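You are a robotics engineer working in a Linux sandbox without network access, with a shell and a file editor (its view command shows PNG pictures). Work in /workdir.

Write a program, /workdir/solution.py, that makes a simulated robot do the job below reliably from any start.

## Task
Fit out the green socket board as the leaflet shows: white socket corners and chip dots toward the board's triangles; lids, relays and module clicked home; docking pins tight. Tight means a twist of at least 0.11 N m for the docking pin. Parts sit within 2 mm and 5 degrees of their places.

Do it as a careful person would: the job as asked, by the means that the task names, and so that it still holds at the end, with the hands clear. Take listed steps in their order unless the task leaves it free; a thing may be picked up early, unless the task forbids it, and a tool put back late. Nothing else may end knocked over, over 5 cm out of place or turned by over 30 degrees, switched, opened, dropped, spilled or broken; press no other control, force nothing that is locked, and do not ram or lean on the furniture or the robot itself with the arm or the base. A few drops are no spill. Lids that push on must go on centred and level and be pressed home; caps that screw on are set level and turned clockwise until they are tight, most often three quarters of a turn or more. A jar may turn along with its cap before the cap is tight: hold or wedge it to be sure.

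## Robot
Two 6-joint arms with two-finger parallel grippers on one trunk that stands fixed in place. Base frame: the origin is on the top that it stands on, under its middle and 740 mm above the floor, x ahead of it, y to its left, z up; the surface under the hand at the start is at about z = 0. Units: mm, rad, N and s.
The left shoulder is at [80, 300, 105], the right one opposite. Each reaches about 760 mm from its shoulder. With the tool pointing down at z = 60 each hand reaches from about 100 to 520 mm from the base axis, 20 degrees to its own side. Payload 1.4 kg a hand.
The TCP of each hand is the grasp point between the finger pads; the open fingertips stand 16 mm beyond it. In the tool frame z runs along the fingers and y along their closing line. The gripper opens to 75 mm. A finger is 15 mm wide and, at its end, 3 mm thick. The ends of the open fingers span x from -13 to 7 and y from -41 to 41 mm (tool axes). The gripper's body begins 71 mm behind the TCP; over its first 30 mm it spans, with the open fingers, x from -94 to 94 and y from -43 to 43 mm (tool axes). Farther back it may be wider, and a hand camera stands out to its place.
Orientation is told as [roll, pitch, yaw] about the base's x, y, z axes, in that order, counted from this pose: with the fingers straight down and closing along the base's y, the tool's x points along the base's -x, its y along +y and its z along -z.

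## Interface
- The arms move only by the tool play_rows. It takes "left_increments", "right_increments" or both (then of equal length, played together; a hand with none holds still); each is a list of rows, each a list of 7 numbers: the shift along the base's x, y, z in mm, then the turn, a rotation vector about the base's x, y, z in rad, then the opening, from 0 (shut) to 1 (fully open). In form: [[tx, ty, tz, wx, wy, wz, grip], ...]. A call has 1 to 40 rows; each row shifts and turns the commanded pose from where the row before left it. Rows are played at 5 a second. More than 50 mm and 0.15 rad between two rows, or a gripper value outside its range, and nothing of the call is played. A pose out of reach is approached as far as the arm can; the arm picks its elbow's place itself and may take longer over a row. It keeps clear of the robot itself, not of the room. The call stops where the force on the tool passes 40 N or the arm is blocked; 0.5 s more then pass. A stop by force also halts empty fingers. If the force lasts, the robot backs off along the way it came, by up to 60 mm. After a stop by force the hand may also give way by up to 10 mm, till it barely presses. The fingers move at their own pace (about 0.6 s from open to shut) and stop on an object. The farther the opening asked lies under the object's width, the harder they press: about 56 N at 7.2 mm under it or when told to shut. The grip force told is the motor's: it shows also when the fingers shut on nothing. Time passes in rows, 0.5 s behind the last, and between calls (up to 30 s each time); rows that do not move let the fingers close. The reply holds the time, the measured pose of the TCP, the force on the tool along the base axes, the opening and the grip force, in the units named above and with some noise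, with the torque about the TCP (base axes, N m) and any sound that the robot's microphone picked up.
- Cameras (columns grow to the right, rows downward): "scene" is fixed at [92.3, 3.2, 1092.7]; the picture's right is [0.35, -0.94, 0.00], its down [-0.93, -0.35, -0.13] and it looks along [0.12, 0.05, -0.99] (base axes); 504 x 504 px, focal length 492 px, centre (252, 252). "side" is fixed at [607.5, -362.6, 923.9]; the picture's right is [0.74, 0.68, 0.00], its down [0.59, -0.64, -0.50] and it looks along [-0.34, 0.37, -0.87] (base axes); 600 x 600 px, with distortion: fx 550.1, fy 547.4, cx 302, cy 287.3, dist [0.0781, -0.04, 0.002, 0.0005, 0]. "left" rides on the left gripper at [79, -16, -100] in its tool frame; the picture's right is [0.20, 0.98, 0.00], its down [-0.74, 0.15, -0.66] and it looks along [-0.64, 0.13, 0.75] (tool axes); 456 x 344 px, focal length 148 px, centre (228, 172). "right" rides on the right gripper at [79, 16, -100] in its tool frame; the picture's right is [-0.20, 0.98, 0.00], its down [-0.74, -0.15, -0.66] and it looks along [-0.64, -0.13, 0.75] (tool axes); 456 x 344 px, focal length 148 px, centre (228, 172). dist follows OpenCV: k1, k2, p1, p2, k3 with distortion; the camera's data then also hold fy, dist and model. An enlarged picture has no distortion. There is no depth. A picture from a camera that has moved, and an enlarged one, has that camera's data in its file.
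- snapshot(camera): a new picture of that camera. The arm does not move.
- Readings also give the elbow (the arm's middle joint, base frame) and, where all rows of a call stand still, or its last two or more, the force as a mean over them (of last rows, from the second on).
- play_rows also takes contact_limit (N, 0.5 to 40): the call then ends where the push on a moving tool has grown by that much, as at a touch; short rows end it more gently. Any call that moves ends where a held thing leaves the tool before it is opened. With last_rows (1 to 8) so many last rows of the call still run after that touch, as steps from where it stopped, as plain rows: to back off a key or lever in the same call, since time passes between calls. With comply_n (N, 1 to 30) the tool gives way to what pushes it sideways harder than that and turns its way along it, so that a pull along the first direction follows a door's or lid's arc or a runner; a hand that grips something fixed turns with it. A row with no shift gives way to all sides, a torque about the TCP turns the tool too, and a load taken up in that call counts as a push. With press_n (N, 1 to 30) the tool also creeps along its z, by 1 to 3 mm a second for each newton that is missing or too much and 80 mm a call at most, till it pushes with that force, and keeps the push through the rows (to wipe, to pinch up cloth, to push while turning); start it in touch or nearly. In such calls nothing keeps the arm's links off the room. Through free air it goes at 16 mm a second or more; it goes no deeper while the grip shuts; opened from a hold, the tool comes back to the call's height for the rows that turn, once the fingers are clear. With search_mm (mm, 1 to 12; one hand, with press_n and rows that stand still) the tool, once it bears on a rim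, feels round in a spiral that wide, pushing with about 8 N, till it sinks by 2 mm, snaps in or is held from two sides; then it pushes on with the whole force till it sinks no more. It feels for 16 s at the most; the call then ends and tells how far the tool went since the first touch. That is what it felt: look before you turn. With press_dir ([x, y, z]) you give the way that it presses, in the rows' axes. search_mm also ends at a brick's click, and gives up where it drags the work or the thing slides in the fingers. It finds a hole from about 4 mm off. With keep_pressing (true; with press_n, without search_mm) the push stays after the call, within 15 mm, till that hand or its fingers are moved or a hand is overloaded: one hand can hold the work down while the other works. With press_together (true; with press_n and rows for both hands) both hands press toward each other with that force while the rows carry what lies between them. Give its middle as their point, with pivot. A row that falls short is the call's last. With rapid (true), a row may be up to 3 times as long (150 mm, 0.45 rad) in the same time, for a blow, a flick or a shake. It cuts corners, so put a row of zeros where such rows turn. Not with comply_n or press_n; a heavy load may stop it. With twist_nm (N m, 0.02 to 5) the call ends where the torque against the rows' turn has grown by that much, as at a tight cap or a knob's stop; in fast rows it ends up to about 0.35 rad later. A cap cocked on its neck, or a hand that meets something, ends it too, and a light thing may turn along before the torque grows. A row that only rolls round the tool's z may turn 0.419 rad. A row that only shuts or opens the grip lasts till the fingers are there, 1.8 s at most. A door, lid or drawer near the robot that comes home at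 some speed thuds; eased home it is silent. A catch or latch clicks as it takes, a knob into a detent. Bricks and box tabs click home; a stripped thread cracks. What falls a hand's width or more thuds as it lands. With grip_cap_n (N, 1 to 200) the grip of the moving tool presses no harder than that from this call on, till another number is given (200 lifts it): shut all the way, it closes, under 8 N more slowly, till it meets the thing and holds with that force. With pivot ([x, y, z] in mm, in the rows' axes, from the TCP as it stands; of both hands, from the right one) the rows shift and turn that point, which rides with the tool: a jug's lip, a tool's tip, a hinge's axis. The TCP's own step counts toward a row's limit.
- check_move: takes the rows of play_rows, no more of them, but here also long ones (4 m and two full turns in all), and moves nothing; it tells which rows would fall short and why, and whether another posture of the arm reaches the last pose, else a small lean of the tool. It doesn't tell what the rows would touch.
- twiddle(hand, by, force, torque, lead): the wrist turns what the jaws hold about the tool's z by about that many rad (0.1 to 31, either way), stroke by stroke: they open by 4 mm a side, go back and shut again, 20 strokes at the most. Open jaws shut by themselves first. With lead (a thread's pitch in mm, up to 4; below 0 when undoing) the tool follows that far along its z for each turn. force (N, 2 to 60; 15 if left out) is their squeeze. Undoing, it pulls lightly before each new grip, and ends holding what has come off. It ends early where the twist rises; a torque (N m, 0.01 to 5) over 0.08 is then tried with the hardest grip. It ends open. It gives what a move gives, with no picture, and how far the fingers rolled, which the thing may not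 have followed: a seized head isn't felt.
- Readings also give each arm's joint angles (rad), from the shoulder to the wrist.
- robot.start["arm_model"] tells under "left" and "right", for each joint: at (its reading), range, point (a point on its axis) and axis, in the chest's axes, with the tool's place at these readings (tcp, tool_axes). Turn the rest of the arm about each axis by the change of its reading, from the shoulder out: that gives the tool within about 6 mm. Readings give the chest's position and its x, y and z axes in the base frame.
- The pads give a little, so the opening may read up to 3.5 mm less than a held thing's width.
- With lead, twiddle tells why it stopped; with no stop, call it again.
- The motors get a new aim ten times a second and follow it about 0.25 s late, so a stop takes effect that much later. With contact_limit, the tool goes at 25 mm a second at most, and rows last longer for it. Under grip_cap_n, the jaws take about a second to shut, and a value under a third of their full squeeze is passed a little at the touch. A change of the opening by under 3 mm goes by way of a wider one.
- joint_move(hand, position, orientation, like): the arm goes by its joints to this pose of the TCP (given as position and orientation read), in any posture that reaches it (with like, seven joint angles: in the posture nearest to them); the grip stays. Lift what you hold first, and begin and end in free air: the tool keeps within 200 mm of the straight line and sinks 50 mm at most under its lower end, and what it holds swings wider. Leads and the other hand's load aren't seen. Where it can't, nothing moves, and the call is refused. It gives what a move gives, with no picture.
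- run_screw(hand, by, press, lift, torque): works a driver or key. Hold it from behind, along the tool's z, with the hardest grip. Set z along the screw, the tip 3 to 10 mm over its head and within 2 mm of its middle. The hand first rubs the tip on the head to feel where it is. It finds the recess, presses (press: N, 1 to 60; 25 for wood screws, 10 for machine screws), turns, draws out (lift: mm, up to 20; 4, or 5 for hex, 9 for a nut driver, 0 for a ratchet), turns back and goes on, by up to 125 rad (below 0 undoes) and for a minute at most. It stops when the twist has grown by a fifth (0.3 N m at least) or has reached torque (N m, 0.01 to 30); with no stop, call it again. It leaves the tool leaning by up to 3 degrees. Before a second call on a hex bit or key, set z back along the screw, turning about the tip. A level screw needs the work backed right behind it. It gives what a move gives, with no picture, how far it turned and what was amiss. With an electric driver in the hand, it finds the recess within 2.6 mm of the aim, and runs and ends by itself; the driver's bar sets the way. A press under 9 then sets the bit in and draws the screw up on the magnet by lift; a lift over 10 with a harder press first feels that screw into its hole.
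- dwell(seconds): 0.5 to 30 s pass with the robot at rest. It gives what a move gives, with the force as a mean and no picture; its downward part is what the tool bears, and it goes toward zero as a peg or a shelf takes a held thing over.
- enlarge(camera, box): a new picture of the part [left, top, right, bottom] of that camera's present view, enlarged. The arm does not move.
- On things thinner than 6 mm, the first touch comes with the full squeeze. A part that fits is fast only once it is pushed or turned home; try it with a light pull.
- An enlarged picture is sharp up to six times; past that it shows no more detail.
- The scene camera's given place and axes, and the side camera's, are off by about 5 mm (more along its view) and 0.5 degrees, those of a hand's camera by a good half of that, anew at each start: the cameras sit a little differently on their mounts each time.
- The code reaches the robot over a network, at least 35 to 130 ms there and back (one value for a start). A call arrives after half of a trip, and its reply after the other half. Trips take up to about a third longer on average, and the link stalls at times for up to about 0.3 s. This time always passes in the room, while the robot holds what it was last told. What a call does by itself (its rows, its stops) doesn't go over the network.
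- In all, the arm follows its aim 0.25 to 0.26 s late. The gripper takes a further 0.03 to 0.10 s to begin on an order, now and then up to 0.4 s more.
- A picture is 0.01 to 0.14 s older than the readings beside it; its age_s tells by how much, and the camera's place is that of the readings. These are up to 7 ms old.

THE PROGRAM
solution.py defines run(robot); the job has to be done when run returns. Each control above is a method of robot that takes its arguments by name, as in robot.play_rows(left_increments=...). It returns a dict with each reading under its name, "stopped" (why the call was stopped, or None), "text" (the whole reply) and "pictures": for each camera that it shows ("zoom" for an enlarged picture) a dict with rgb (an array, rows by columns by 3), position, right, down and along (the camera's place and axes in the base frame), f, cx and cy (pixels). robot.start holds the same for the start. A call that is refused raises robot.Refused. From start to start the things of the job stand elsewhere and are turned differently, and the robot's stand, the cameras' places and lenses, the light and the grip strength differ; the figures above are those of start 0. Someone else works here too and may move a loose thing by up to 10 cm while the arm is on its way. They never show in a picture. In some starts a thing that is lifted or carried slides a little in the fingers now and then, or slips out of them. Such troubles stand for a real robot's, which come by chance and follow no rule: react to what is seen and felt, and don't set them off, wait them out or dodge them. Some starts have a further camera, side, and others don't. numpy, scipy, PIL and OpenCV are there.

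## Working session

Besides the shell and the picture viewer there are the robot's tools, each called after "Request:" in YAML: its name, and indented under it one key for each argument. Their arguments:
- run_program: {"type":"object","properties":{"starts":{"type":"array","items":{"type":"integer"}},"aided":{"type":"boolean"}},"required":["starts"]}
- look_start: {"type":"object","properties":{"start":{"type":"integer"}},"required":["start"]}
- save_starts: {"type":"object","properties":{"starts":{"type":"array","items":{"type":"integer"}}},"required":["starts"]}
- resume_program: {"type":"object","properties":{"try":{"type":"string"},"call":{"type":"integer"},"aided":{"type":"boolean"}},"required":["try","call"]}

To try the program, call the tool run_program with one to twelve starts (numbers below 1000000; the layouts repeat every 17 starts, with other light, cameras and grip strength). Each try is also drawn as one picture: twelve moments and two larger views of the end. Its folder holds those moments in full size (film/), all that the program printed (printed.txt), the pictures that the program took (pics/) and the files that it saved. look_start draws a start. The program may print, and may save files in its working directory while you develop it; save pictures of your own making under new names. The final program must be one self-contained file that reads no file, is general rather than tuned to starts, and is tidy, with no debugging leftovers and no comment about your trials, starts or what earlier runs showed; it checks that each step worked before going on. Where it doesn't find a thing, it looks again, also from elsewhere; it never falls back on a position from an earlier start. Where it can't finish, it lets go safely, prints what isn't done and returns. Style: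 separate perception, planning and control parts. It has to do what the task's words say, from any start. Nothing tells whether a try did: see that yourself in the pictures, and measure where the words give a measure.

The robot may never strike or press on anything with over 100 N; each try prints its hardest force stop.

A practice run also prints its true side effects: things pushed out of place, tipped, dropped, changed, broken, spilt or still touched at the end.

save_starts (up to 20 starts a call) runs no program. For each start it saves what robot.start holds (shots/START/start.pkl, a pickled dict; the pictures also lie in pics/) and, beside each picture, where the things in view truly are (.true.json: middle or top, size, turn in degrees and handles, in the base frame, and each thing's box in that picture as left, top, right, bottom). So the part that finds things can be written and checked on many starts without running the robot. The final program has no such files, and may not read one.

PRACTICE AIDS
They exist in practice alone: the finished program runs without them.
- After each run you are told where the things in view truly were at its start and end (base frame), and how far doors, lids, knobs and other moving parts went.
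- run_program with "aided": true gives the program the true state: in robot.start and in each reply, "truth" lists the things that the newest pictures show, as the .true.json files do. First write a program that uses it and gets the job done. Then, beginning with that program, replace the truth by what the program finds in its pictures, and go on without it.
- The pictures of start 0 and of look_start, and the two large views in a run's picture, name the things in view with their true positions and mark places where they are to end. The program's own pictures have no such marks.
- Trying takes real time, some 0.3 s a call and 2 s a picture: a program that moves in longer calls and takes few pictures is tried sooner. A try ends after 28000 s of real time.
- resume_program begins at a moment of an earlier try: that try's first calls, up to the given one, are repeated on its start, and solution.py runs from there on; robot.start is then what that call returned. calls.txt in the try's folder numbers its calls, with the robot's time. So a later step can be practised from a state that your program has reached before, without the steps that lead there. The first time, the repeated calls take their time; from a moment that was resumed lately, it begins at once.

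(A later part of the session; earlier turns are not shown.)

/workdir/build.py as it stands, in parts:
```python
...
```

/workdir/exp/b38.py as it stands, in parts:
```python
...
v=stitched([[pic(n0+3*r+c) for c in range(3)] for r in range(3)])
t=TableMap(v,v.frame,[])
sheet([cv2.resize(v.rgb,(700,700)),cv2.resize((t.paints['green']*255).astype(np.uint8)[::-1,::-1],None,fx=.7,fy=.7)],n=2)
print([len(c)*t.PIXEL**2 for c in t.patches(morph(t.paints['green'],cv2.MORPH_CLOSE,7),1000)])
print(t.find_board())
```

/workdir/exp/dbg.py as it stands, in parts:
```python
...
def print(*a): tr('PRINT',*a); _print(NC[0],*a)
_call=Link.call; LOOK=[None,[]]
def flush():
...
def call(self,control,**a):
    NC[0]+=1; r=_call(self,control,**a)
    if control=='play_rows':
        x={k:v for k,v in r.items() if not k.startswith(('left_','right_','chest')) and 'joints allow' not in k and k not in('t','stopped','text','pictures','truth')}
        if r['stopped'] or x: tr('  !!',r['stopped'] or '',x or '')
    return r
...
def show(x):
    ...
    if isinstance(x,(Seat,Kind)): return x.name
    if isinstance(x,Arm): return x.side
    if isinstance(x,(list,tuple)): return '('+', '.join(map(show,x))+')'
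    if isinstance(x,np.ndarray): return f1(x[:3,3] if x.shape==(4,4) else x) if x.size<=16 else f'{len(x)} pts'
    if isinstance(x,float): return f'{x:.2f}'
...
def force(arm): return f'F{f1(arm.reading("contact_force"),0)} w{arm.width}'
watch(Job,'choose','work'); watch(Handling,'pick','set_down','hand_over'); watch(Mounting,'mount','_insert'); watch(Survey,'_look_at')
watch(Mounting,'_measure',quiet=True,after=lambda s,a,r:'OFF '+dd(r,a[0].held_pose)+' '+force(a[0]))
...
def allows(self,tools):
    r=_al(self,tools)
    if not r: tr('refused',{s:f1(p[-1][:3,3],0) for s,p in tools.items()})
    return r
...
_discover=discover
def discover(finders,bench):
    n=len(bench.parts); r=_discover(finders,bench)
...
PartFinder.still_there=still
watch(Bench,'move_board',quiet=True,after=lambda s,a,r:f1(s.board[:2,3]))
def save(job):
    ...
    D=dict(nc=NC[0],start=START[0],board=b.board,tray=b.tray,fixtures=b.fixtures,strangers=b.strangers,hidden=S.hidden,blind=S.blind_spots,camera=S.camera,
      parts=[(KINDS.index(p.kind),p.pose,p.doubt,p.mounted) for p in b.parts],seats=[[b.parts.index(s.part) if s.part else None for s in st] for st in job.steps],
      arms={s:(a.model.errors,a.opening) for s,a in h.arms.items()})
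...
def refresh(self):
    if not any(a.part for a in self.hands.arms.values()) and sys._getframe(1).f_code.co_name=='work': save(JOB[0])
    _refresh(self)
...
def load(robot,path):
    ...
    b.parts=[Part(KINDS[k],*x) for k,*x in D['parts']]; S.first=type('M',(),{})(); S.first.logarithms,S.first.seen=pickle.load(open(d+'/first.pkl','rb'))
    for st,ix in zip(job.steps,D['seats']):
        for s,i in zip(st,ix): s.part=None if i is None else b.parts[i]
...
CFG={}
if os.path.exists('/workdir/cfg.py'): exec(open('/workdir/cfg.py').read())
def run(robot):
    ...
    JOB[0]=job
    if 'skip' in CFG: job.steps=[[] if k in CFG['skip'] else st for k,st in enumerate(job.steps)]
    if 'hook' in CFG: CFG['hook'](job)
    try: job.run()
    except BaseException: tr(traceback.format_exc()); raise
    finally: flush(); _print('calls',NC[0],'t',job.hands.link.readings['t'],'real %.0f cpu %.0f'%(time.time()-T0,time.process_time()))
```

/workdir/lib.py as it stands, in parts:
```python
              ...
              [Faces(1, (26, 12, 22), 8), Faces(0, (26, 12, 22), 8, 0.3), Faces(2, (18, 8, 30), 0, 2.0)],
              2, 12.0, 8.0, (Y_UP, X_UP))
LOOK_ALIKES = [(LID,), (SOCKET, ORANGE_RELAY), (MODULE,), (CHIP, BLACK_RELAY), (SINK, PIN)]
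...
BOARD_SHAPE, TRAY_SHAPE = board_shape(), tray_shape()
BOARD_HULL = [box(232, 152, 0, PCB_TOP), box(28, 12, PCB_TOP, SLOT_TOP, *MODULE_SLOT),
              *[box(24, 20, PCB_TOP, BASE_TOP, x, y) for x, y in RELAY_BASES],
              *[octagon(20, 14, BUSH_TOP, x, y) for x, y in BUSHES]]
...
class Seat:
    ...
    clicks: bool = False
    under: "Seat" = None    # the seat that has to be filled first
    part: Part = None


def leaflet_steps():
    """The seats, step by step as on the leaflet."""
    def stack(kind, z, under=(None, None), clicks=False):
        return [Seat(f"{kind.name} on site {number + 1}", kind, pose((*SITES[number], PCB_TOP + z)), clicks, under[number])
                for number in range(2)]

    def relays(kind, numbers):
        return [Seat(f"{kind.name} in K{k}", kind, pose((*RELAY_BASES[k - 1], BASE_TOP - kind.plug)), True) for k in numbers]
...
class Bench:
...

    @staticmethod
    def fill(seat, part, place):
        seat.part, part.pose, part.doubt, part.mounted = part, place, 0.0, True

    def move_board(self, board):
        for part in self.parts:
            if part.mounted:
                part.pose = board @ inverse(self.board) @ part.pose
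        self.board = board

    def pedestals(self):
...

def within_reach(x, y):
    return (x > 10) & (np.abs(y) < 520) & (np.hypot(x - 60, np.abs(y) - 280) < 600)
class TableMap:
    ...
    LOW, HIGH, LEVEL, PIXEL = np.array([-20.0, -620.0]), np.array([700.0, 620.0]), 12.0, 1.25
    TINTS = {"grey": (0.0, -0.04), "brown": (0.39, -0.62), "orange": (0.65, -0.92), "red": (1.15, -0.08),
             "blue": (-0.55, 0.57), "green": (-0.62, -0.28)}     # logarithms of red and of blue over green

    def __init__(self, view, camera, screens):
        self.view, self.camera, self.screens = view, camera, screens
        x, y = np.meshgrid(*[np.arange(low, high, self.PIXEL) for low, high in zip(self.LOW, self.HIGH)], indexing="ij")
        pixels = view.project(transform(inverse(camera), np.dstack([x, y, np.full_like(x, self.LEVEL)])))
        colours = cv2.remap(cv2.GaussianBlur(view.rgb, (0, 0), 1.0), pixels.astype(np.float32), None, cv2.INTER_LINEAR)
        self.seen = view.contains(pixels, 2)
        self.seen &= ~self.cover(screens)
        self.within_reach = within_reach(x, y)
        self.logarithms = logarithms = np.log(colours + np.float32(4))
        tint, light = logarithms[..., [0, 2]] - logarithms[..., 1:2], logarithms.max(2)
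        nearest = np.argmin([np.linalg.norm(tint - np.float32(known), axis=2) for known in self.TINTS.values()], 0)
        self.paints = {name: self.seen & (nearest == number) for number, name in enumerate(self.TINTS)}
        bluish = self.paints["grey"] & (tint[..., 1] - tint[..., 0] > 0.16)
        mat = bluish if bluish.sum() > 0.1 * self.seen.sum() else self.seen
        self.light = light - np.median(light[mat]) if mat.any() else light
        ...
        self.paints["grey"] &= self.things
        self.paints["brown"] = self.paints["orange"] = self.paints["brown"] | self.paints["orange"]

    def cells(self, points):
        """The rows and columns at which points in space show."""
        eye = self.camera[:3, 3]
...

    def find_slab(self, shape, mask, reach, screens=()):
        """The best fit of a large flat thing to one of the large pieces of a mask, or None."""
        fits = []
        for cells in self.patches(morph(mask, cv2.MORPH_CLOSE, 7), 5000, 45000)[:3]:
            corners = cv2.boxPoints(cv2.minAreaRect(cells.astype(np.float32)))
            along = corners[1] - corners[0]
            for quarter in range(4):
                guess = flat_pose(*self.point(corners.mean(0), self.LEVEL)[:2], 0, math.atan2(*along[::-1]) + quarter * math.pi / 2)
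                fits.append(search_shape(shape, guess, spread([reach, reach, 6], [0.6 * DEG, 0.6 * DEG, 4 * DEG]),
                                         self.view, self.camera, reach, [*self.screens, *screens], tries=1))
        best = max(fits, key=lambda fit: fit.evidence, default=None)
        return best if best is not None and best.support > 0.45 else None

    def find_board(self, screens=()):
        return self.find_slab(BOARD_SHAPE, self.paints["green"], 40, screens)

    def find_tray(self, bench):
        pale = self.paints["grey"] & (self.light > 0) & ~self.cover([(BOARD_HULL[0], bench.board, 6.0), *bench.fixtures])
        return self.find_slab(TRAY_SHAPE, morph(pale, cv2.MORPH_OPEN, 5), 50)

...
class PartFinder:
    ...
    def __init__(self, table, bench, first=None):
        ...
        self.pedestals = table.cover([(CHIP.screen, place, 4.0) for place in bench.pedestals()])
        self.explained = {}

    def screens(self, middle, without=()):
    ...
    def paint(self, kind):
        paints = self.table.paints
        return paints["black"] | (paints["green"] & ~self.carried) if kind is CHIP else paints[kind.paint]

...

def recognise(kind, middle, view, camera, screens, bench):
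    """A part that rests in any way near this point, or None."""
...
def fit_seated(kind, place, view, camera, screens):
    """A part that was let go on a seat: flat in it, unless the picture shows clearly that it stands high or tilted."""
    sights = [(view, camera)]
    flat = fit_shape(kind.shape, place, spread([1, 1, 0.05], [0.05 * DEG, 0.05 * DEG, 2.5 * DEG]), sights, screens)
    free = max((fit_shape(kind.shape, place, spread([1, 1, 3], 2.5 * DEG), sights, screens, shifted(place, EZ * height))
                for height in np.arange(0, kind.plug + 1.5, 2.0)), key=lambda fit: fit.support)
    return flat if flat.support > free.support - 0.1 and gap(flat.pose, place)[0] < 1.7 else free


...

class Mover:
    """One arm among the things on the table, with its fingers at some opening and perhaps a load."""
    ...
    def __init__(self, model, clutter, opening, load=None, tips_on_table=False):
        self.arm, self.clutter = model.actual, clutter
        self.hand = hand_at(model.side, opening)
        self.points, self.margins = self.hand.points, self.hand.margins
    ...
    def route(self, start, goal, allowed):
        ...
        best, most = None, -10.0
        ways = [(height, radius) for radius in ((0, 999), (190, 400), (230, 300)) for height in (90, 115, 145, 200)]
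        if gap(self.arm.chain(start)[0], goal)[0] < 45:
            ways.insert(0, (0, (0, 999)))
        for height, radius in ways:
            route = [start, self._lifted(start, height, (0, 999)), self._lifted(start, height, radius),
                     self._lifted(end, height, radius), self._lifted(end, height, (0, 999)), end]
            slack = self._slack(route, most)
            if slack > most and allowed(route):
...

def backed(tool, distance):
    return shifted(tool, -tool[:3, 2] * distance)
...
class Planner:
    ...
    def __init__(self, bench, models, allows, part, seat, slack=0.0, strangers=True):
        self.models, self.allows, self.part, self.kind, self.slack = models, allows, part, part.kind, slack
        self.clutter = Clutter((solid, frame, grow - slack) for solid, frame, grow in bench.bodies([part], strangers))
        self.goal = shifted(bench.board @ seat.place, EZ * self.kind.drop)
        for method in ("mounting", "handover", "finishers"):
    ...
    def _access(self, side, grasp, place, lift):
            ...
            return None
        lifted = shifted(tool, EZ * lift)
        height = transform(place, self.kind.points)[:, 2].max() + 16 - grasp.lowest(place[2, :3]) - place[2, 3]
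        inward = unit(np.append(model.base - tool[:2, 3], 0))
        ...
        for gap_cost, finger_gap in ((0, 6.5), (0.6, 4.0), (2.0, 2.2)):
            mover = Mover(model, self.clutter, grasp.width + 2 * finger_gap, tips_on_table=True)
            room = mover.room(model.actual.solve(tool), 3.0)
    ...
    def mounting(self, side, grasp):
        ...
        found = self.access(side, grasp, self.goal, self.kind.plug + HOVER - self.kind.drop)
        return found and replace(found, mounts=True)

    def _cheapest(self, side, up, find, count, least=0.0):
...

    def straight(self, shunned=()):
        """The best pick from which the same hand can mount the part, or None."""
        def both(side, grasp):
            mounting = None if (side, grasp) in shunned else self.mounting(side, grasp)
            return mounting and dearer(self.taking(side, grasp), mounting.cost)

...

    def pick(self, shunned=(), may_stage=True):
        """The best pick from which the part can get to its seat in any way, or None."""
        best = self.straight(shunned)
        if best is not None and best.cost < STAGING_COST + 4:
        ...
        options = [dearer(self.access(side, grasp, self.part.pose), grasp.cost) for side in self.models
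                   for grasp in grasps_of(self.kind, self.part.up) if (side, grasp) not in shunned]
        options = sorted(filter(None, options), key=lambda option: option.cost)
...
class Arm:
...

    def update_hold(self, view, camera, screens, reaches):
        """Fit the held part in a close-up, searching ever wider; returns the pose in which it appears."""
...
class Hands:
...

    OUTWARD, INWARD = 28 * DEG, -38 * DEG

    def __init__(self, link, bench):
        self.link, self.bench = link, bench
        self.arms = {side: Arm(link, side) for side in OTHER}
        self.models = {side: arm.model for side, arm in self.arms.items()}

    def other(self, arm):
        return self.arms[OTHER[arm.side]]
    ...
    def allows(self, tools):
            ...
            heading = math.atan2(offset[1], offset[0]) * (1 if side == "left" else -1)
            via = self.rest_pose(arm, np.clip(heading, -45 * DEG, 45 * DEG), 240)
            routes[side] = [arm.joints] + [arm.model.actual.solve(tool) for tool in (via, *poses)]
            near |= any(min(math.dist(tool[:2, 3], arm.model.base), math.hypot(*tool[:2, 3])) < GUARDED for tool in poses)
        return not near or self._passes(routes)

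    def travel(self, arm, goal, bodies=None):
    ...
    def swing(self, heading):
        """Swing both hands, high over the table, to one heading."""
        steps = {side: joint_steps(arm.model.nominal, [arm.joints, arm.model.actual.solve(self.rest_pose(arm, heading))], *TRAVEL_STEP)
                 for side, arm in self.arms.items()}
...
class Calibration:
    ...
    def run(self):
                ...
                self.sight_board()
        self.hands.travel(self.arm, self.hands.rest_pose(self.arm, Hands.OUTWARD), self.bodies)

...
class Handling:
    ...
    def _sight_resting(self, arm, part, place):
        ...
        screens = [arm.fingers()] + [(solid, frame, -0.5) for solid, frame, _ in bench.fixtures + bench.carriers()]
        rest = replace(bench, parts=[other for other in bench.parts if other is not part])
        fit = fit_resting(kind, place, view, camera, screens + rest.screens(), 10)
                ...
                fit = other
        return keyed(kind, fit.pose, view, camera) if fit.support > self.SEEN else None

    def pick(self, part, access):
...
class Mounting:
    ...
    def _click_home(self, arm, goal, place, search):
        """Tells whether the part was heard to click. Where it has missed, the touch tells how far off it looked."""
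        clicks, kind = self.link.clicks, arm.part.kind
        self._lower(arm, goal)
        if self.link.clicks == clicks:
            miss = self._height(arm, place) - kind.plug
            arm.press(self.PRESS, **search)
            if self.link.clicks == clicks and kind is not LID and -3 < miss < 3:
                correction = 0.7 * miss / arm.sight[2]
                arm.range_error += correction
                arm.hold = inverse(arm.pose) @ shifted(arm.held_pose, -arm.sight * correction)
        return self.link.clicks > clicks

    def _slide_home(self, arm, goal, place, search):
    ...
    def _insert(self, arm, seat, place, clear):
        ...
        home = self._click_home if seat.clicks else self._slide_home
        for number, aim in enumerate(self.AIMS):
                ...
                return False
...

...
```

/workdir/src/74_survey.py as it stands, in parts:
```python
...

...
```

View /tmp/s.png

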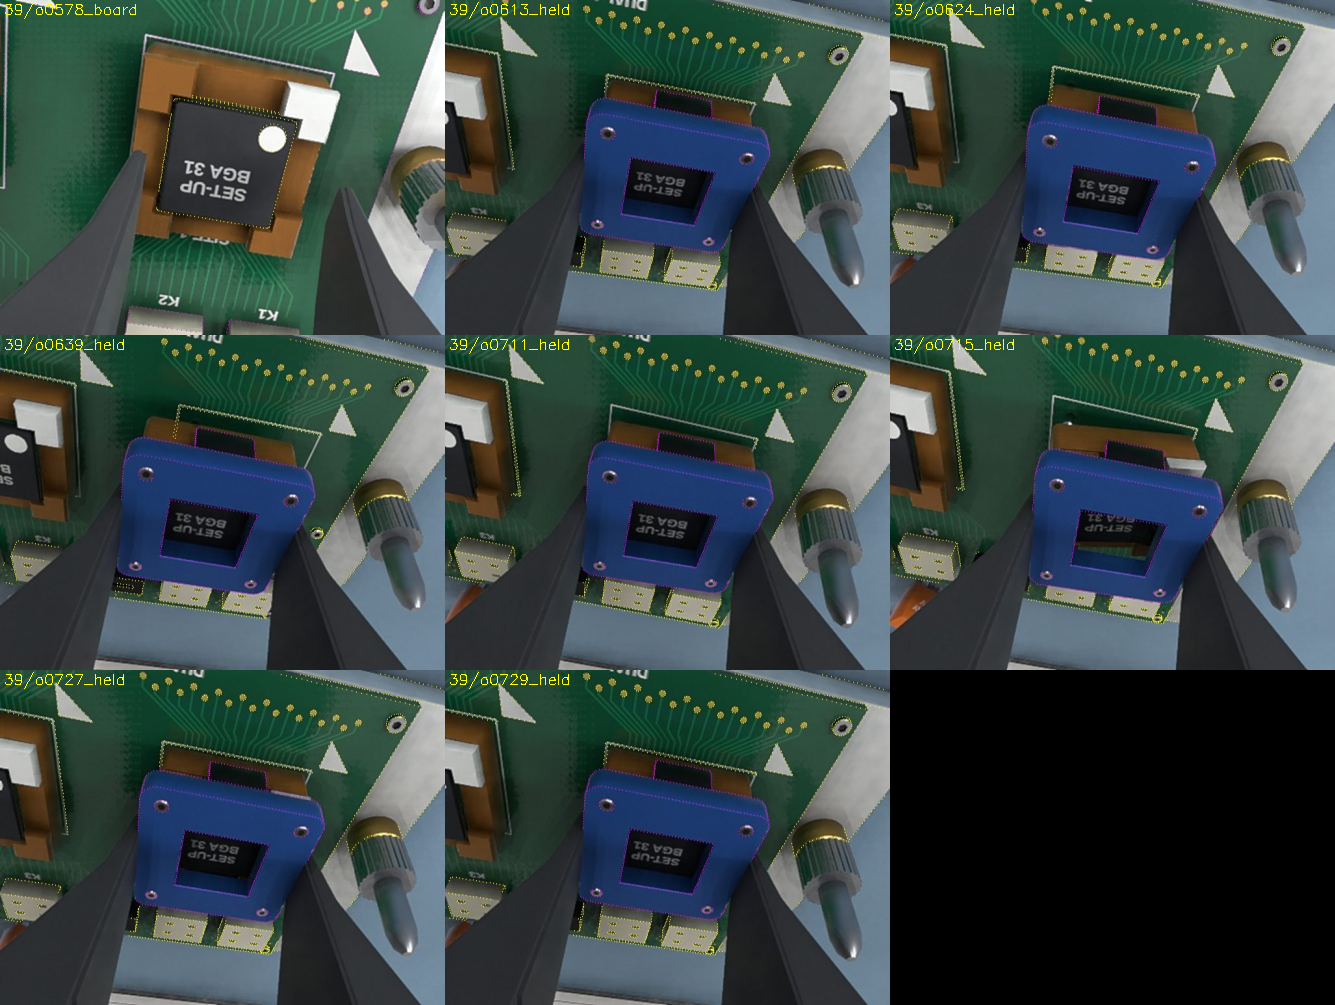

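```bash
cd /workdir && cat > /tmp/e1.py <<'E'
import sys; sys.path.insert(0,'/workdir')
from ed import edit
edit('35_',('2, 12.0, 8.0, (Y_UP, X_UP))','2, 12.0, 8.0, (Y_UP, X_UP), range_error=1.5)'))
edit('38_',('''    under: "Seat" = None    # the seat that has to be filled first
    part: Part = None
''','''    under: "Seat" = None    # the seat that has to be filled first
    part: Part = None

    @property
    def ready(self):
        return self.part is None and (self.under is None or self.under.part is not None)

    def reopen(self):
        """Count the part in it as a loose one again."""
        self.part.mounted, self.part.doubt, self.part = False, 2.0, None
'''))
edit('45_',('''def within_reach(x, y):''','''TINTS = {"grey": (0.0, -0.04), "brown": (0.39, -0.62), "orange": (0.65, -0.92), "red": (1.15, -0.08),
         "blue": (-0.55, 0.57), "green": (-0.62, -0.28)}     # logarithms of red and of blue over green


def tint_of(logarithms):
    return logarithms[..., [0, 2]] - logarithms[..., 1:2]


def sort_tints(tint):
    """Where each paint is the nearest one. Brown and orange are not told apart, nor black and grey."""
    nearest = np.argmin([np.linalg.norm(tint - np.float32(known), axis=-1) for known in TINTS.values()], 0)
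    paints = {name: nearest == number for number, name in enumerate(TINTS)}
    paints["brown"] = paints["orange"] = paints["brown"] | paints["orange"]
    return {**paints, "black": paints["grey"]}


def within_reach(x, y):'''),
('''    TINTS = {"grey": (0.0, -0.04), "brown": (0.39, -0.62), "orange": (0.65, -0.92), "red": (1.15, -0.08),
             "blue": (-0.55, 0.57), "green": (-0.62, -0.28)}     # logarithms of red and of blue over green
''',''),
('''        tint, light = logarithms[..., [0, 2]] - logarithms[..., 1:2], logarithms.max(2)
        nearest = np.argmin([np.linalg.norm(tint - np.float32(known), axis=2) for known in self.TINTS.values()], 0)
        self.paints = {name: self.seen & (nearest == number) for number, name in enumerate(self.TINTS)}
''','''        tint, light = tint_of(logarithms), logarithms.max(2)
        self.paints = {name: self.seen & paint for name, paint in sort_tints(tint).items()}
'''),
('''        self.paints["brown"] = self.paints["orange"] = self.paints["brown"] | self.paints["orange"]

    def cells''','''
    def cells'''),
('''    def find_slab(self, shape, mask, reach, screens=()):
        """The best fit of a large flat thing to one of the large pieces of a mask, or None."""
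        fits = []
        for cells in self.patches(morph(mask, cv2.MORPH_CLOSE, 7), 5000, 45000)[:3]:
            corners = cv2.boxPoints(cv2.minAreaRect(cells.astype(np.float32)))
            along = corners[1] - corners[0]
            for quarter in range(4):
                guess = flat_pose(*self.point(corners.mean(0), self.LEVEL)[:2], 0, math.atan2(*along[::-1]) + quarter * math.pi / 2)
                fits.append(search_shape(shape, guess, spread([reach, reach, 6], [0.6 * DEG, 0.6 * DEG, 4 * DEG]),
                                         self.view, self.camera, reach, [*self.screens, *screens], tries=1))
        best = max(fits, key=lambda fit: fit.evidence, default=None)
        return best if best is not None and best.support > 0.45 else None

    def find_board(self, screens=()):
        return self.find_slab(BOARD_SHAPE, self.paints["green"], 40, screens)
''','''    def _slab_guesses(self, cells, size):
        """Poses of a rectangle that has a corner in a corner of a patch, and a side along one of its long sides."""
        hull = cv2.approxPolyDP(cv2.convexHull(cells.astype(np.int32)), 3, True)[:, 0]
        outline = np.array([self.point(cell, self.LEVEL) for cell in hull])
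        guesses = []
        for side in sorted(np.roll(outline, -1, 0) - outline, key=lambda side: -np.linalg.norm(side))[:3]:
            for quarter, corner in itertools.product(range(4), CORNERS):
                frame = flat_pose(0, 0, 0, math.atan2(side[1], side[0]) + quarter * math.pi / 2)
                local = transform(inverse(frame), outline)[:, :2] * corner
                guess = frame @ pose([*(local.max(0) - np.array(size) / 2) * corner, 0])
                if all((gap(guess, other) > np.array([15, 4 * DEG])).any() for other in guesses):
                    guesses.append(guess)
        return guesses

    def find_slab(self, shape, size, mask, screens=()):
        """The best fit of a large flat thing, which shows in a mask with this size unless it is partly hidden; or None."""
        doubt = spread([30, 30, 6], [0.6 * DEG, 0.6 * DEG, 4 * DEG])
        fits = [search_shape(shape, guess, doubt, self.view, self.camera, 30, [*self.screens, *screens], tries=1)
                for cells in self.patches(morph(mask, cv2.MORPH_CLOSE, 7), 5000, 45000)[:3]
                for guess in self._slab_guesses(cells, size)]
        best = max(fits, key=lambda fit: fit.evidence, default=None)
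        return best if best is not None and best.support > 0.45 else None

    def find_board(self, screens=()):
        return self.find_slab(BOARD_SHAPE, (180, 150), self.paints["green"], screens)
'''),
('self.find_slab(TRAY_SHAPE, morph(pale, cv2.MORPH_OPEN, 5), 50)','self.find_slab(TRAY_SHAPE, (152, 190), morph(pale, cv2.MORPH_OPEN, 5))'))
edit('47_',('''        self.explained = {}
''','''        self.black = table.paints["black"] & ~table.cover([(SLOT_HULL, bench.board, 2.5)])
        self.explained = {}
'''),
('''        paints = self.table.paints
        return paints["black"] | (paints["green"] & ~self.carried) if kind is CHIP else paints[kind.paint]''',
'''        if kind is CHIP:
            return self.black | (self.table.paints["green"] & ~self.carried)
        return self.black if kind.paint == "black" else self.table.paints[kind.paint]'''))
edit('35_',('''BOARD_HULL = [box(232, 152, 0, PCB_TOP), box(28, 12, PCB_TOP, SLOT_TOP, *MODULE_SLOT),
              *[box(24''','''SLOT_HULL = box(28, 12, PCB_TOP, SLOT_TOP, *MODULE_SLOT)
BOARD_HULL = [box(232, 152, 0, PCB_TOP), SLOT_HULL, *[box(24'''))
edit('50_',('''def recognise(''','''def has_paint(kind, place, view, camera):
    """Whether a picture shows the part's colour where the part should be."""
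    middle = kind.core.corners.mean(0)
    points = transform(inverse(camera) @ place, middle + 0.65 * (surface_points(kind.core, 4) - middle))
    colours = cv2.remap(view.rgb, view.project(points)[None].astype(np.float32), None, cv2.INTER_LINEAR)
    paints = sort_tints(tint_of(np.log(colours + np.float32(4))))
    return (paints[kind.paint] | (paints["green"] & (kind is CHIP))).mean() > 0.3


def recognise('''),
('''    """A part that was let go on a seat: flat in it, unless the picture shows clearly that it stands high or tilted."""
    sights = [(view, camera)]
    flat = fit_shape(kind.shape, place, spread([1, 1, 0.05], [0.05 * DEG, 0.05 * DEG, 2.5 * DEG]), sights, screens)
    free = max((fit_shape(kind.shape, place, spread([1, 1, 3], 2.5 * DEG), sights, screens, shifted(place, EZ * height))
                for height in np.arange(0, kind.plug + 1.5, 2.0)), key=lambda fit: fit.support)
    return flat if flat.support > free.support - 0.1 and gap(flat.pose, place)[0] < 1.7 else free
''','''    """A part that was let go on a seat: flat in it, unless the picture speaks for its standing high or on one edge."""
    sights, width = [(view, camera)], np.ptp(kind.core.corners[:, 0])
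    flat = fit_shape(kind.shape, place, spread([0.7, 0.7, 0.3], [0.5 * DEG, 0.5 * DEG, 2 * DEG]), sights, screens)
    faults = [pose(EZ * kind.plug)] + [pose(EZ * kind.plug / 2, rotation(np.array([x, y, 0]) * kind.plug / width * tilt))
                                       for x, y, tilt in [(0, 0, 0), *[(*side, 1) for side in SIDES]][kind is CHIP:]]
    doubt = spread([1.2, 1.2, 0.3], [0.7 * DEG, 0.7 * DEG, 2 * DEG])
    faulty = max((fit_shape(kind.shape, place @ fault, doubt, sights, screens) for fault in faults), key=lambda fit: fit.support)
    return flat if flat.support + 0.07 * (flat.support > 0.5) > faulty.support else faulty
'''))
edit('62_',('''class Mover:''','''OUTWARD, INWARD = 28 * DEG, -38 * DEG   # the headings at which the arms rest, and from which they bare the table's sides


def rest_pose(model, heading=OUTWARD, radius=205, height=140):
    """The hand pointing down, at a heading that counts outward from straight ahead."""
    heading *= 1 if model.side == "left" else -1
    position = model.base + radius * np.array([math.cos(heading), math.sin(heading)])
    return pose([*position, height], rotation(EZ * heading) @ TOOL_DOWN)


class Mover:'''),
('''        self.arm, self.clutter = model.actual, clutter
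''','''        self.model, self.arm, self.clutter = model, model.actual, clutter
'''),
('''        ways = [(height, radius) for radius in ((0, 999), (190, 400), (230, 300)) for height in (90, 115, 145, 200)]
        if gap(self.arm.chain(start)[0], goal)[0] < 45:
            ways.insert(0, (0, (0, 999)))
        for height, radius in ways:
            route = [start, self._lifted(start, height, (0, 999)), self._lifted(start, height, radius),
                     self._lifted(end, height, radius), self._lifted(end, height, (0, 999)), end]
''','''        ways = list(itertools.product((None, -20 * DEG), ((0, 999), (190, 400), (230, 300)), (90, 115, 145, 200)))
        if gap(self.arm.chain(start)[0], goal)[0] < 45:
            ways.insert(0, (None, (0, 999), 0))
        for heading, radius, height in ways:
            middle = [self._lifted(joints, height, radius) for joints in (start, end)]
            if heading is not None:     # the wrist turns at this heading, over the open table
                swing = self.arm.solve(rest_pose(self.model, heading))[0]
                middle[1:1] = [np.append(swing, joints[1:]) for joints in middle]
            route = [start, self._lifted(start, height, (0, 999)), *middle, self._lifted(end, height, (0, 999)), end]
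'''))
edit('64_',('''def backed(''','''def resembles(kind, grasp, other):
    return any((gap(variant.tool, other.tool) < np.array([3, 6 * DEG])).all() for variant in variants(kind, grasp))


def steepness(kind, grasp, mount):
    """How steeply the camera looks down on a part that is held upright: 1 from straight above."""
    return unit(transform(grasp.tool, mount[:3, 3]) - kind.middle)[2]


def backed('''))
edit('66_',('''        self.clutter = Clutter((solid, frame, grow - slack) for solid, frame, grow in bench.bodies([part], strangers))
''','''        bodies = [(solid, frame, grow - slack) for solid, frame, grow in bench.bodies([part], strangers)]
        self.clutter = Clutter(bodies)
        self.clutters = {OTHER[side]: Clutter(bodies + arm_bodies(model, model.actual.solve(rest_pose(model)), 75))
                         for side, model in models.items()}     # with the other arm at rest
'''),
('''        lifted = shifted(tool, EZ * lift)
''','''        if not Mover(model, self.clutter, max(grasp.width - 2 * self.slack, 0), tips_on_table=True).fits(tool):
            return None
        lifted = shifted(tool, EZ * lift)
'''),
('mover = Mover(model, self.clutter, grasp.width + 2 * finger_gap, tips_on_table=True)','mover = Mover(model, self.clutters[side], grasp.width + 2 * finger_gap, tips_on_table=True)'),
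('''        return found and replace(found, mounts=True)
''','''        shallow = max(0, 0.55 - steepness(self.kind, grasp, self.models[side].mount))
        return found and replace(found, mounts=True, cost=found.cost + 30 * shallow * shallow + 2 * shallow)
'''),
('''    def straight(self, shunned=()):
        """The best pick from which the same hand can mount the part, or None."""
        def both(side, grasp):
            mounting = None if (side, grasp) in shunned else self.mounting(side, grasp)
''','''    def _shuns(self, failed, side, grasp):
        """Whether such a grasp is among the picks that have failed, or that hand has failed too often."""
        grasps = [access.grasp for access in failed if access.side == side]
        return len(grasps) > 2 or any(resembles(self.kind, other, grasp) for other in grasps)

    def straight(self, failed=()):
        """The best pick from which the same hand can mount the part, or None."""
        def both(side, grasp):
            mounting = None if self._shuns(failed, side, grasp) else self.mounting(side, grasp)
'''),
('def pick(self, shunned=(), may_stage=True):','def pick(self, failed=(), may_stage=True):'),
('best = self.straight(shunned)','best = self.straight(failed)'),
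('if (side, grasp) not in shunned]','if not self._shuns(failed, side, grasp)]'))
edit('72_',('''    OUTWARD, INWARD = 28 * DEG, -38 * DEG

''',''),
('''        self.models = {side: arm.model for side, arm in self.arms.items()}
''','''        self.models = {side: arm.model for side, arm in self.arms.items()}
        self.answers = {}   # what the robot has said of poses near its body
'''),
('via = self.rest_pose(arm, np.clip','via = rest_pose(arm.model, np.clip'),
('''        return not near or self._passes(routes)
''','''        if not near:
            return True
        question = np.concatenate([arm.joints for arm in self.arms.values()] + [route[k] for route in routes.values() for k in (2, -1)])
        question = *routes, *np.round(question / 0.04)
        if question not in self.answers:
            self.answers[question] = self._passes(routes)
        return self.answers[question]
'''),
('''    @staticmethod
    def rest_pose(arm, heading, radius=205, height=140):
        """The hand pointing down, at a heading that counts outward from straight ahead."""
        heading *= 1 if arm.side == "left" else -1
        position = arm.model.base + radius * np.array([math.cos(heading), math.sin(heading)])
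        return pose([*position, height], rotation(EZ * heading) @ TOOL_DOWN)

    def park(self, arm, heading=OUTWARD):
        goal = self.rest_pose(arm, heading)
''','''    def park(self, arm):
        goal = rest_pose(arm.model)
'''),
('arm.model.actual.solve(self.rest_pose(arm, heading))','arm.model.actual.solve(rest_pose(arm.model, heading))'),
('self.hands.rest_pose(self.arm, Hands.OUTWARD)','rest_pose(self.model)'))
import re
p='/workdir/src/74_survey.py'; s=open(p).read(); s=s.replace('Hands.INWARD','INWARD').replace('Hands.OUTWARD','OUTWARD').replace('hands.rest_pose(arm,','rest_pose(arm.model,'); open(p,'w').write(s)
edit('74_',('''    def find(self, kind):''','''    def inspect(self, seats):
        """Reopen those of these seats whose parts are seen to be gone."""
        self.refresh()
        finder = PartFinder(self._scene_map(), self.bench, self.first)
        for seat in seats:
            if finder.has_left(seat.part):
                self.bench.parts.remove(seat.part)
                seat.reopen()

    def find(self, kind):'''))
edit('47_',('''def discover(''','''    def has_left(self, part):
        """Whether a mounted part's place is in view and shows neither its colour nor its edges."""
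        core = self.table.cover([(part.kind.core, part.pose, 0.0)])
        shown = core & self.table.seen
        if shown.sum() < 0.7 * core.sum():
            return False
        fit = self.fit(part.kind, part.pose, self.screens(part.middle, [part]))
        return self.paint(part.kind)[shown].mean() < 0.2 or fit.support < 0.25


def discover('''),('''< 7)


    def has_left''','''< 7)

    def has_left'''))
edit('76_',('''        return keyed(kind, fit.pose, view, camera) if fit.support > self.SEEN else None
''','''        if fit.support < self.SEEN or not has_paint(kind, fit.pose, view, camera) or not rest.has_room_for(Part(kind, fit.pose)):
            return None
        return keyed(kind, fit.pose, view, camera)
'''),
('rest = replace(bench, parts=[other for other in bench.parts if other is not part])','rest = replace(bench, parts=[other for other in bench.parts if other is not part], phantoms=[])'),
('''        """Tells whether the part was heard to click. Where it has missed, the touch tells how far off it looked."""
        clicks, kind = self.link.clicks, arm.part.kind
        self._lower(arm, goal)
        if self.link.clicks == clicks:
            miss = self._height(arm, place) - kind.plug
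            arm.press(self.PRESS, **search)
            if self.link.clicks == clicks and kind is not LID and -3 < miss < 3:
                correction = 0.7 * miss / arm.sight[2]
                arm.range_error += correction
                arm.hold = inverse(arm.pose) @ shifted(arm.held_pose, -arm.sight * correction)
        return self.link.clicks > clicks
''','''        """Tells whether the part was heard to click or seen to be pressed all the way home."""
        clicks, kind = self.link.clicks, arm.part.kind
        self._lower(arm, goal)
        if self.link.clicks > clicks:
            return True
        over_mouth = self._height(arm, place) - kind.plug
        arm.press(self.PRESS, **search)
        if self.link.clicks > clicks:
            return True
        shift = difference(self._measure(arm, place), arm.held_pose)[0]
        if shift[2] < (1.2 if kind is LID else 2.0) and np.hypot(*shift[:2]) < 2.5:
            return True
        if kind is not LID and abs(over_mouth) < 3:
            arm.correct_height(0.7 * over_mouth)
        return False
'''),
('''        for number, aim in enumerate(self.AIMS):
            if home(arm, self._align(arm, place, aim), place, {"search_mm": self.SEARCH} if number else {}):
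                return seat.clicks
            if not self._comes_free(arm, place):
                return False
        arm.line(clear)
''','''        for number, aim in enumerate(self.AIMS):
            goal, clicks = self._align(arm, place, aim), self.link.clicks
            if home(arm, goal, place, {"search_mm": self.SEARCH} if number else {}) or not self._comes_free(arm, place):
                return seat.clicks and self.link.clicks > clicks
        arm.line(clear)
        if seat.kind is LID:    # the chip under it may stand high
            seat.under.reopen()
'''))
edit('70_',('''    def update_hold(''','''    def correct_height(self, excess):
        """A touch has shown that the held part looks too high by this much: put that down to its range."""
        sight, usual = self.sight, self.part.kind.range_error
        error = np.clip(self.range_error + excess / min(sight[2], -0.5), usual - 3, usual + 3)
        self.hold = inverse(self.pose) @ shifted(self.held_pose, sight * (self.range_error - error))
        self.range_error = error

    def update_hold('''))
E
python3 /tmp/e1.py && cat > src/80_job.py <<'E'


# ======================================================================
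# The job
# ======================================================================

class Impasse(Setback):
    """As things lie, there is no way to go on with a step."""


@dataclass
class Step:
    """One step of the leaflet, and how it has gone so far."""
    seats: list
    tries: int = 14
    failed: list = field(default_factory=list)  # picks that came to nothing
    staged: bool = False                        # whether a part has been set down to be taken anew

    @property
    def ready(self):
        return [seat for seat in self.seats if seat.ready]


class Job:
    """Works through the leaflet. After any setback it frees the hands, looks again and plans anew."""

    ROUNDS = 3

    def __init__(self, robot):
        self.bench = Bench()
        self.hands = Hands(Link(robot), self.bench)
        self.survey, self.handling, self.mounting = Survey(self.hands), Handling(self.hands), Mounting(self.hands)
        self.leaflet = leaflet_steps()

    @property
    def seats(self):
        return [seat for seats in self.leaflet for seat in seats]

    def planner(self, part, seat, slack=0.0, strangers=True):
        return Planner(self.bench, self.hands.models, self.hands.allows, part, seat, slack, strangers)

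    def choose(self, step):
        """A loose part, a seat for it, and the pick that starts it on its way there."""
        kind = step.seats[0].kind
        costs = {(part, seat): getattr(self.planner(part, seat).straight(step.failed), "cost", 20.0)
                 for part in self.bench.loose(kind) for seat in step.ready}

        def total(pair):
            return costs[pair] * 1.01 + sum(cost for other, cost in costs.items() if not set(other) & set(pair))

        for may_stage, ease in itertools.product([False] * step.staged + [True], ((0.0, True), (1.5, True), (1.5, False))):
            for part, seat in sorted(costs, key=total):
                access = self.planner(part, seat, *ease).pick(step.failed, may_stage)
                if access is not None:
                    return part, seat, access
        if not step.failed:
            raise Impasse(f"no hand can get the {kind.name} to its seat")
        step.failed.clear()
        return self.choose(step)

    def advance(self, step):
        """Bring a part to one of the step's seats, or to a spot from which it can get there."""
        for _ in range(3):
            part, seat, access = self.choose(step)
            step.failed.append(access)
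            arm = self.handling.pick(part, access)
            if arm is not None:
                self.carry(arm, seat, step)
            step.failed.pop()
            if arm is not None:
                return

    def carry(self, arm, seat, step):
        while arm.part is not None:
            ways = (self.planner(arm.part, seat, *ease).onward(arm.side, arm.grasp) for ease in ((0.8, True), (2.0, False)))
            way = next(filter(None, ways), None)
            if way is None:
                raise Setback(f"the {seat.kind.name} cannot get to its seat as it is held")
            if isinstance(way, Handover):
                arm = self.handling.hand_over(arm, way)
            elif way.mounts:
                self.mounting.mount(arm, seat, way)
            else:
                self.handling.set_down(arm, way)
                step.staged = True

    def free_hands(self):
        """Set down what the hands hold, and lift them clear of the table."""
        for arm in self.hands.arms.values():
            if arm.part is None:
                arm.set_opening(max(arm.opening, arm.width + 4.5), may_stop=True)
            if arm.pose[2, 3] < 75:
                arm.nudge(EZ * min(75 - arm.pose[2, 3], 45), 8, may_stop=True)
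        for arm in self.hands.arms.values():
            if arm.part is not None:
                self.hands.park(self.hands.other(arm))
                access = self.planner(arm.part, Seat("", arm.part.kind, np.eye(4)), 1.0).anywhere(arm.side, arm.grasp)
                if access is None:
                    raise Setback(f"there is no place to set the {arm.part.kind.name} down")
                self.handling.set_down(arm, access)

    def attempt(self, step):
        kind = step.seats[0].kind
        step.tries -= 1
        try:
            self.free_hands()
            self.survey.refresh()
            self.survey.find(kind)
            if not self.bench.loose(kind):
                step.tries = 0
                raise Setback(f"no {kind.name} is to be found")
            self.advance(step)
        except Setback as setback:
            step.tries -= 5 * isinstance(setback, Impasse)
            print(f"Setback: {setback}.")

    def work(self):
        """Always take up the first step that can go on; then see that all that was mounted is still there."""
        steps = [Step(seats) for seats in self.leaflet]
        while step := next((step for step in steps if step.ready and step.tries > 0), None):
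            self.attempt(step)
        self.free_hands()
        filled = [seat for seat in self.seats if seat.part is not None]
        self.survey.inspect([seat for seat in filled if all(other.under is not seat for other in filled)])

    def prepare(self):
        self.survey.find_board()
        for arm in self.hands.arms.values():
            Calibration(self.hands, arm).run()
        self.survey.first_look()

    def run(self):
        try:
            self.prepare()
            for _ in range(self.ROUNDS):
                if any(seat.part is None for seat in self.seats):
                    self.work()
        except Setback as setback:
            print(f"Gave up: {setback}.")
        undone = [seat.name for seat in self.seats if seat.part is None]
        print("Not done: " + ", ".join(undone) + "." if undone else "The board is fitted out.")


def run(robot):
    Job(robot).run()
E
python3 - <<'E'
p='/workdir/exp/dbg.py'; s=open(p).read()
s=s.replace("watch(Job,'choose','work')","watch(Job,'choose','attempt')").replace("=='work': save","=='attempt': save").replace("for st in job.steps]","for st in job.leaflet]").replace("zip(job.steps,D","zip(job.leaflet,D")
s=s.replace("job.steps=[[] if k in CFG['skip'] else st for k,st in enumerate(job.steps)]","job.leaflet=[st for k,st in enumerate(job.leaflet) if k not in CFG['skip']]")
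s=s.replace("    if isinstance(x,Arm): return x.side\n","    if isinstance(x,Arm): return x.side\n    if isinstance(x,Step): return f'{x.seats[0].kind.name} tries {x.tries} failed {len(x.failed)}'\n")
s=s.replace("    NC[0]+=1; r=_call(self,control,**a)\n","    NC[0]+=1\n    if NC[0]>CFG.get('cap',2300): tr('CAP'); raise Cap()\n    r=_call(self,control,**a)\n").replace("_call=Link.call;","class Cap(Exception): pass\n_call=Link.call;")
s=s.replace("    except BaseException:","    except Cap: _print('CAPPED')\n    except BaseException:")
s=s.replace("watch(Bench,'move_board'","watch(PartFinder,'has_left',quiet=True,after=lambda s,a,r:show(a[0])+' %.2f %.2f'%(s.paint(a[0].kind)[s.table.cover([(a[0].kind.core,a[0].pose,0.)])].mean(),s.fit(a[0].kind,a[0].pose,s.screens(a[0].middle,[a[0]])).support))\n_hp=has_paint\ndef has_paint(*a):\n    r=_hp(*a)\n    if not r: tr('NO PAINT')\n    return r\nwatch(Bench,'move_board'")
s=s.replace("    r=_al(self,tools)\n    if not r: tr(","    n=NC[0]; r=_al(self,tools)\n    if not r and NC[0]>n: tr(")
open(p,'w').write(s)
E
python3 build.py exp/dbg.py && sed -i 's/^print(json.load.*//' exp/b38.py && sed -i 's/^t=TableMap(v,v.frame,\[\])/D=pickle.load(open(f"shots\/{d.split(chr(116))[-1]}\/start.pkl","rb")); M=[ArmModel(D,s) for s in OTHER]; import time; t0=time.time()\nt=TableMap(v,v.frame,[b for m in M for b in arm_bodies(m,m.actual.solve(rest_pose(m)),75)])/; s/^print(t.find_board())/f=t.find_board(); print(f.pose[:3,3],yaw_of(f.pose)\/DEG,f.support,f.length,time.time()-t0)/' exp/b38.py && for s in 38 34 39 43; do ./py exp/b38.py runs/025_start$s 2; done
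```

```text
[3803.125]
[22378.125, 3314.0625, 2000.0]
[360.18733728  73.3347519   -5.13354856] -89.87649485666287 0.7897365712207891 5514.403869644202 2.961960792541504
[23023.4375, 3418.75, 2048.4375]
[322.77664191  19.15917974   5.23389115] -89.95511441514806 0.8140431745968575 6008.342190919593 2.796523332595825
[24304.6875, 3342.1875, 2003.125]
[354.09183119 -18.09540951   0.52891794] -90.20675114140398 0.828313572498162 7044.169223015089 2.8132073879241943Traceback (most recent call last):
  File "/workdir/exp/b38.py", line 12, in <module>
    f=t.find_board(); print(f.pose[:3,3],yaw_of(f.pose)/DEG,f.support,f.length,time.time()-t0)
                            ^^^^^^
AttributeError: 'NoneType' object has no attribute 'pose'
```

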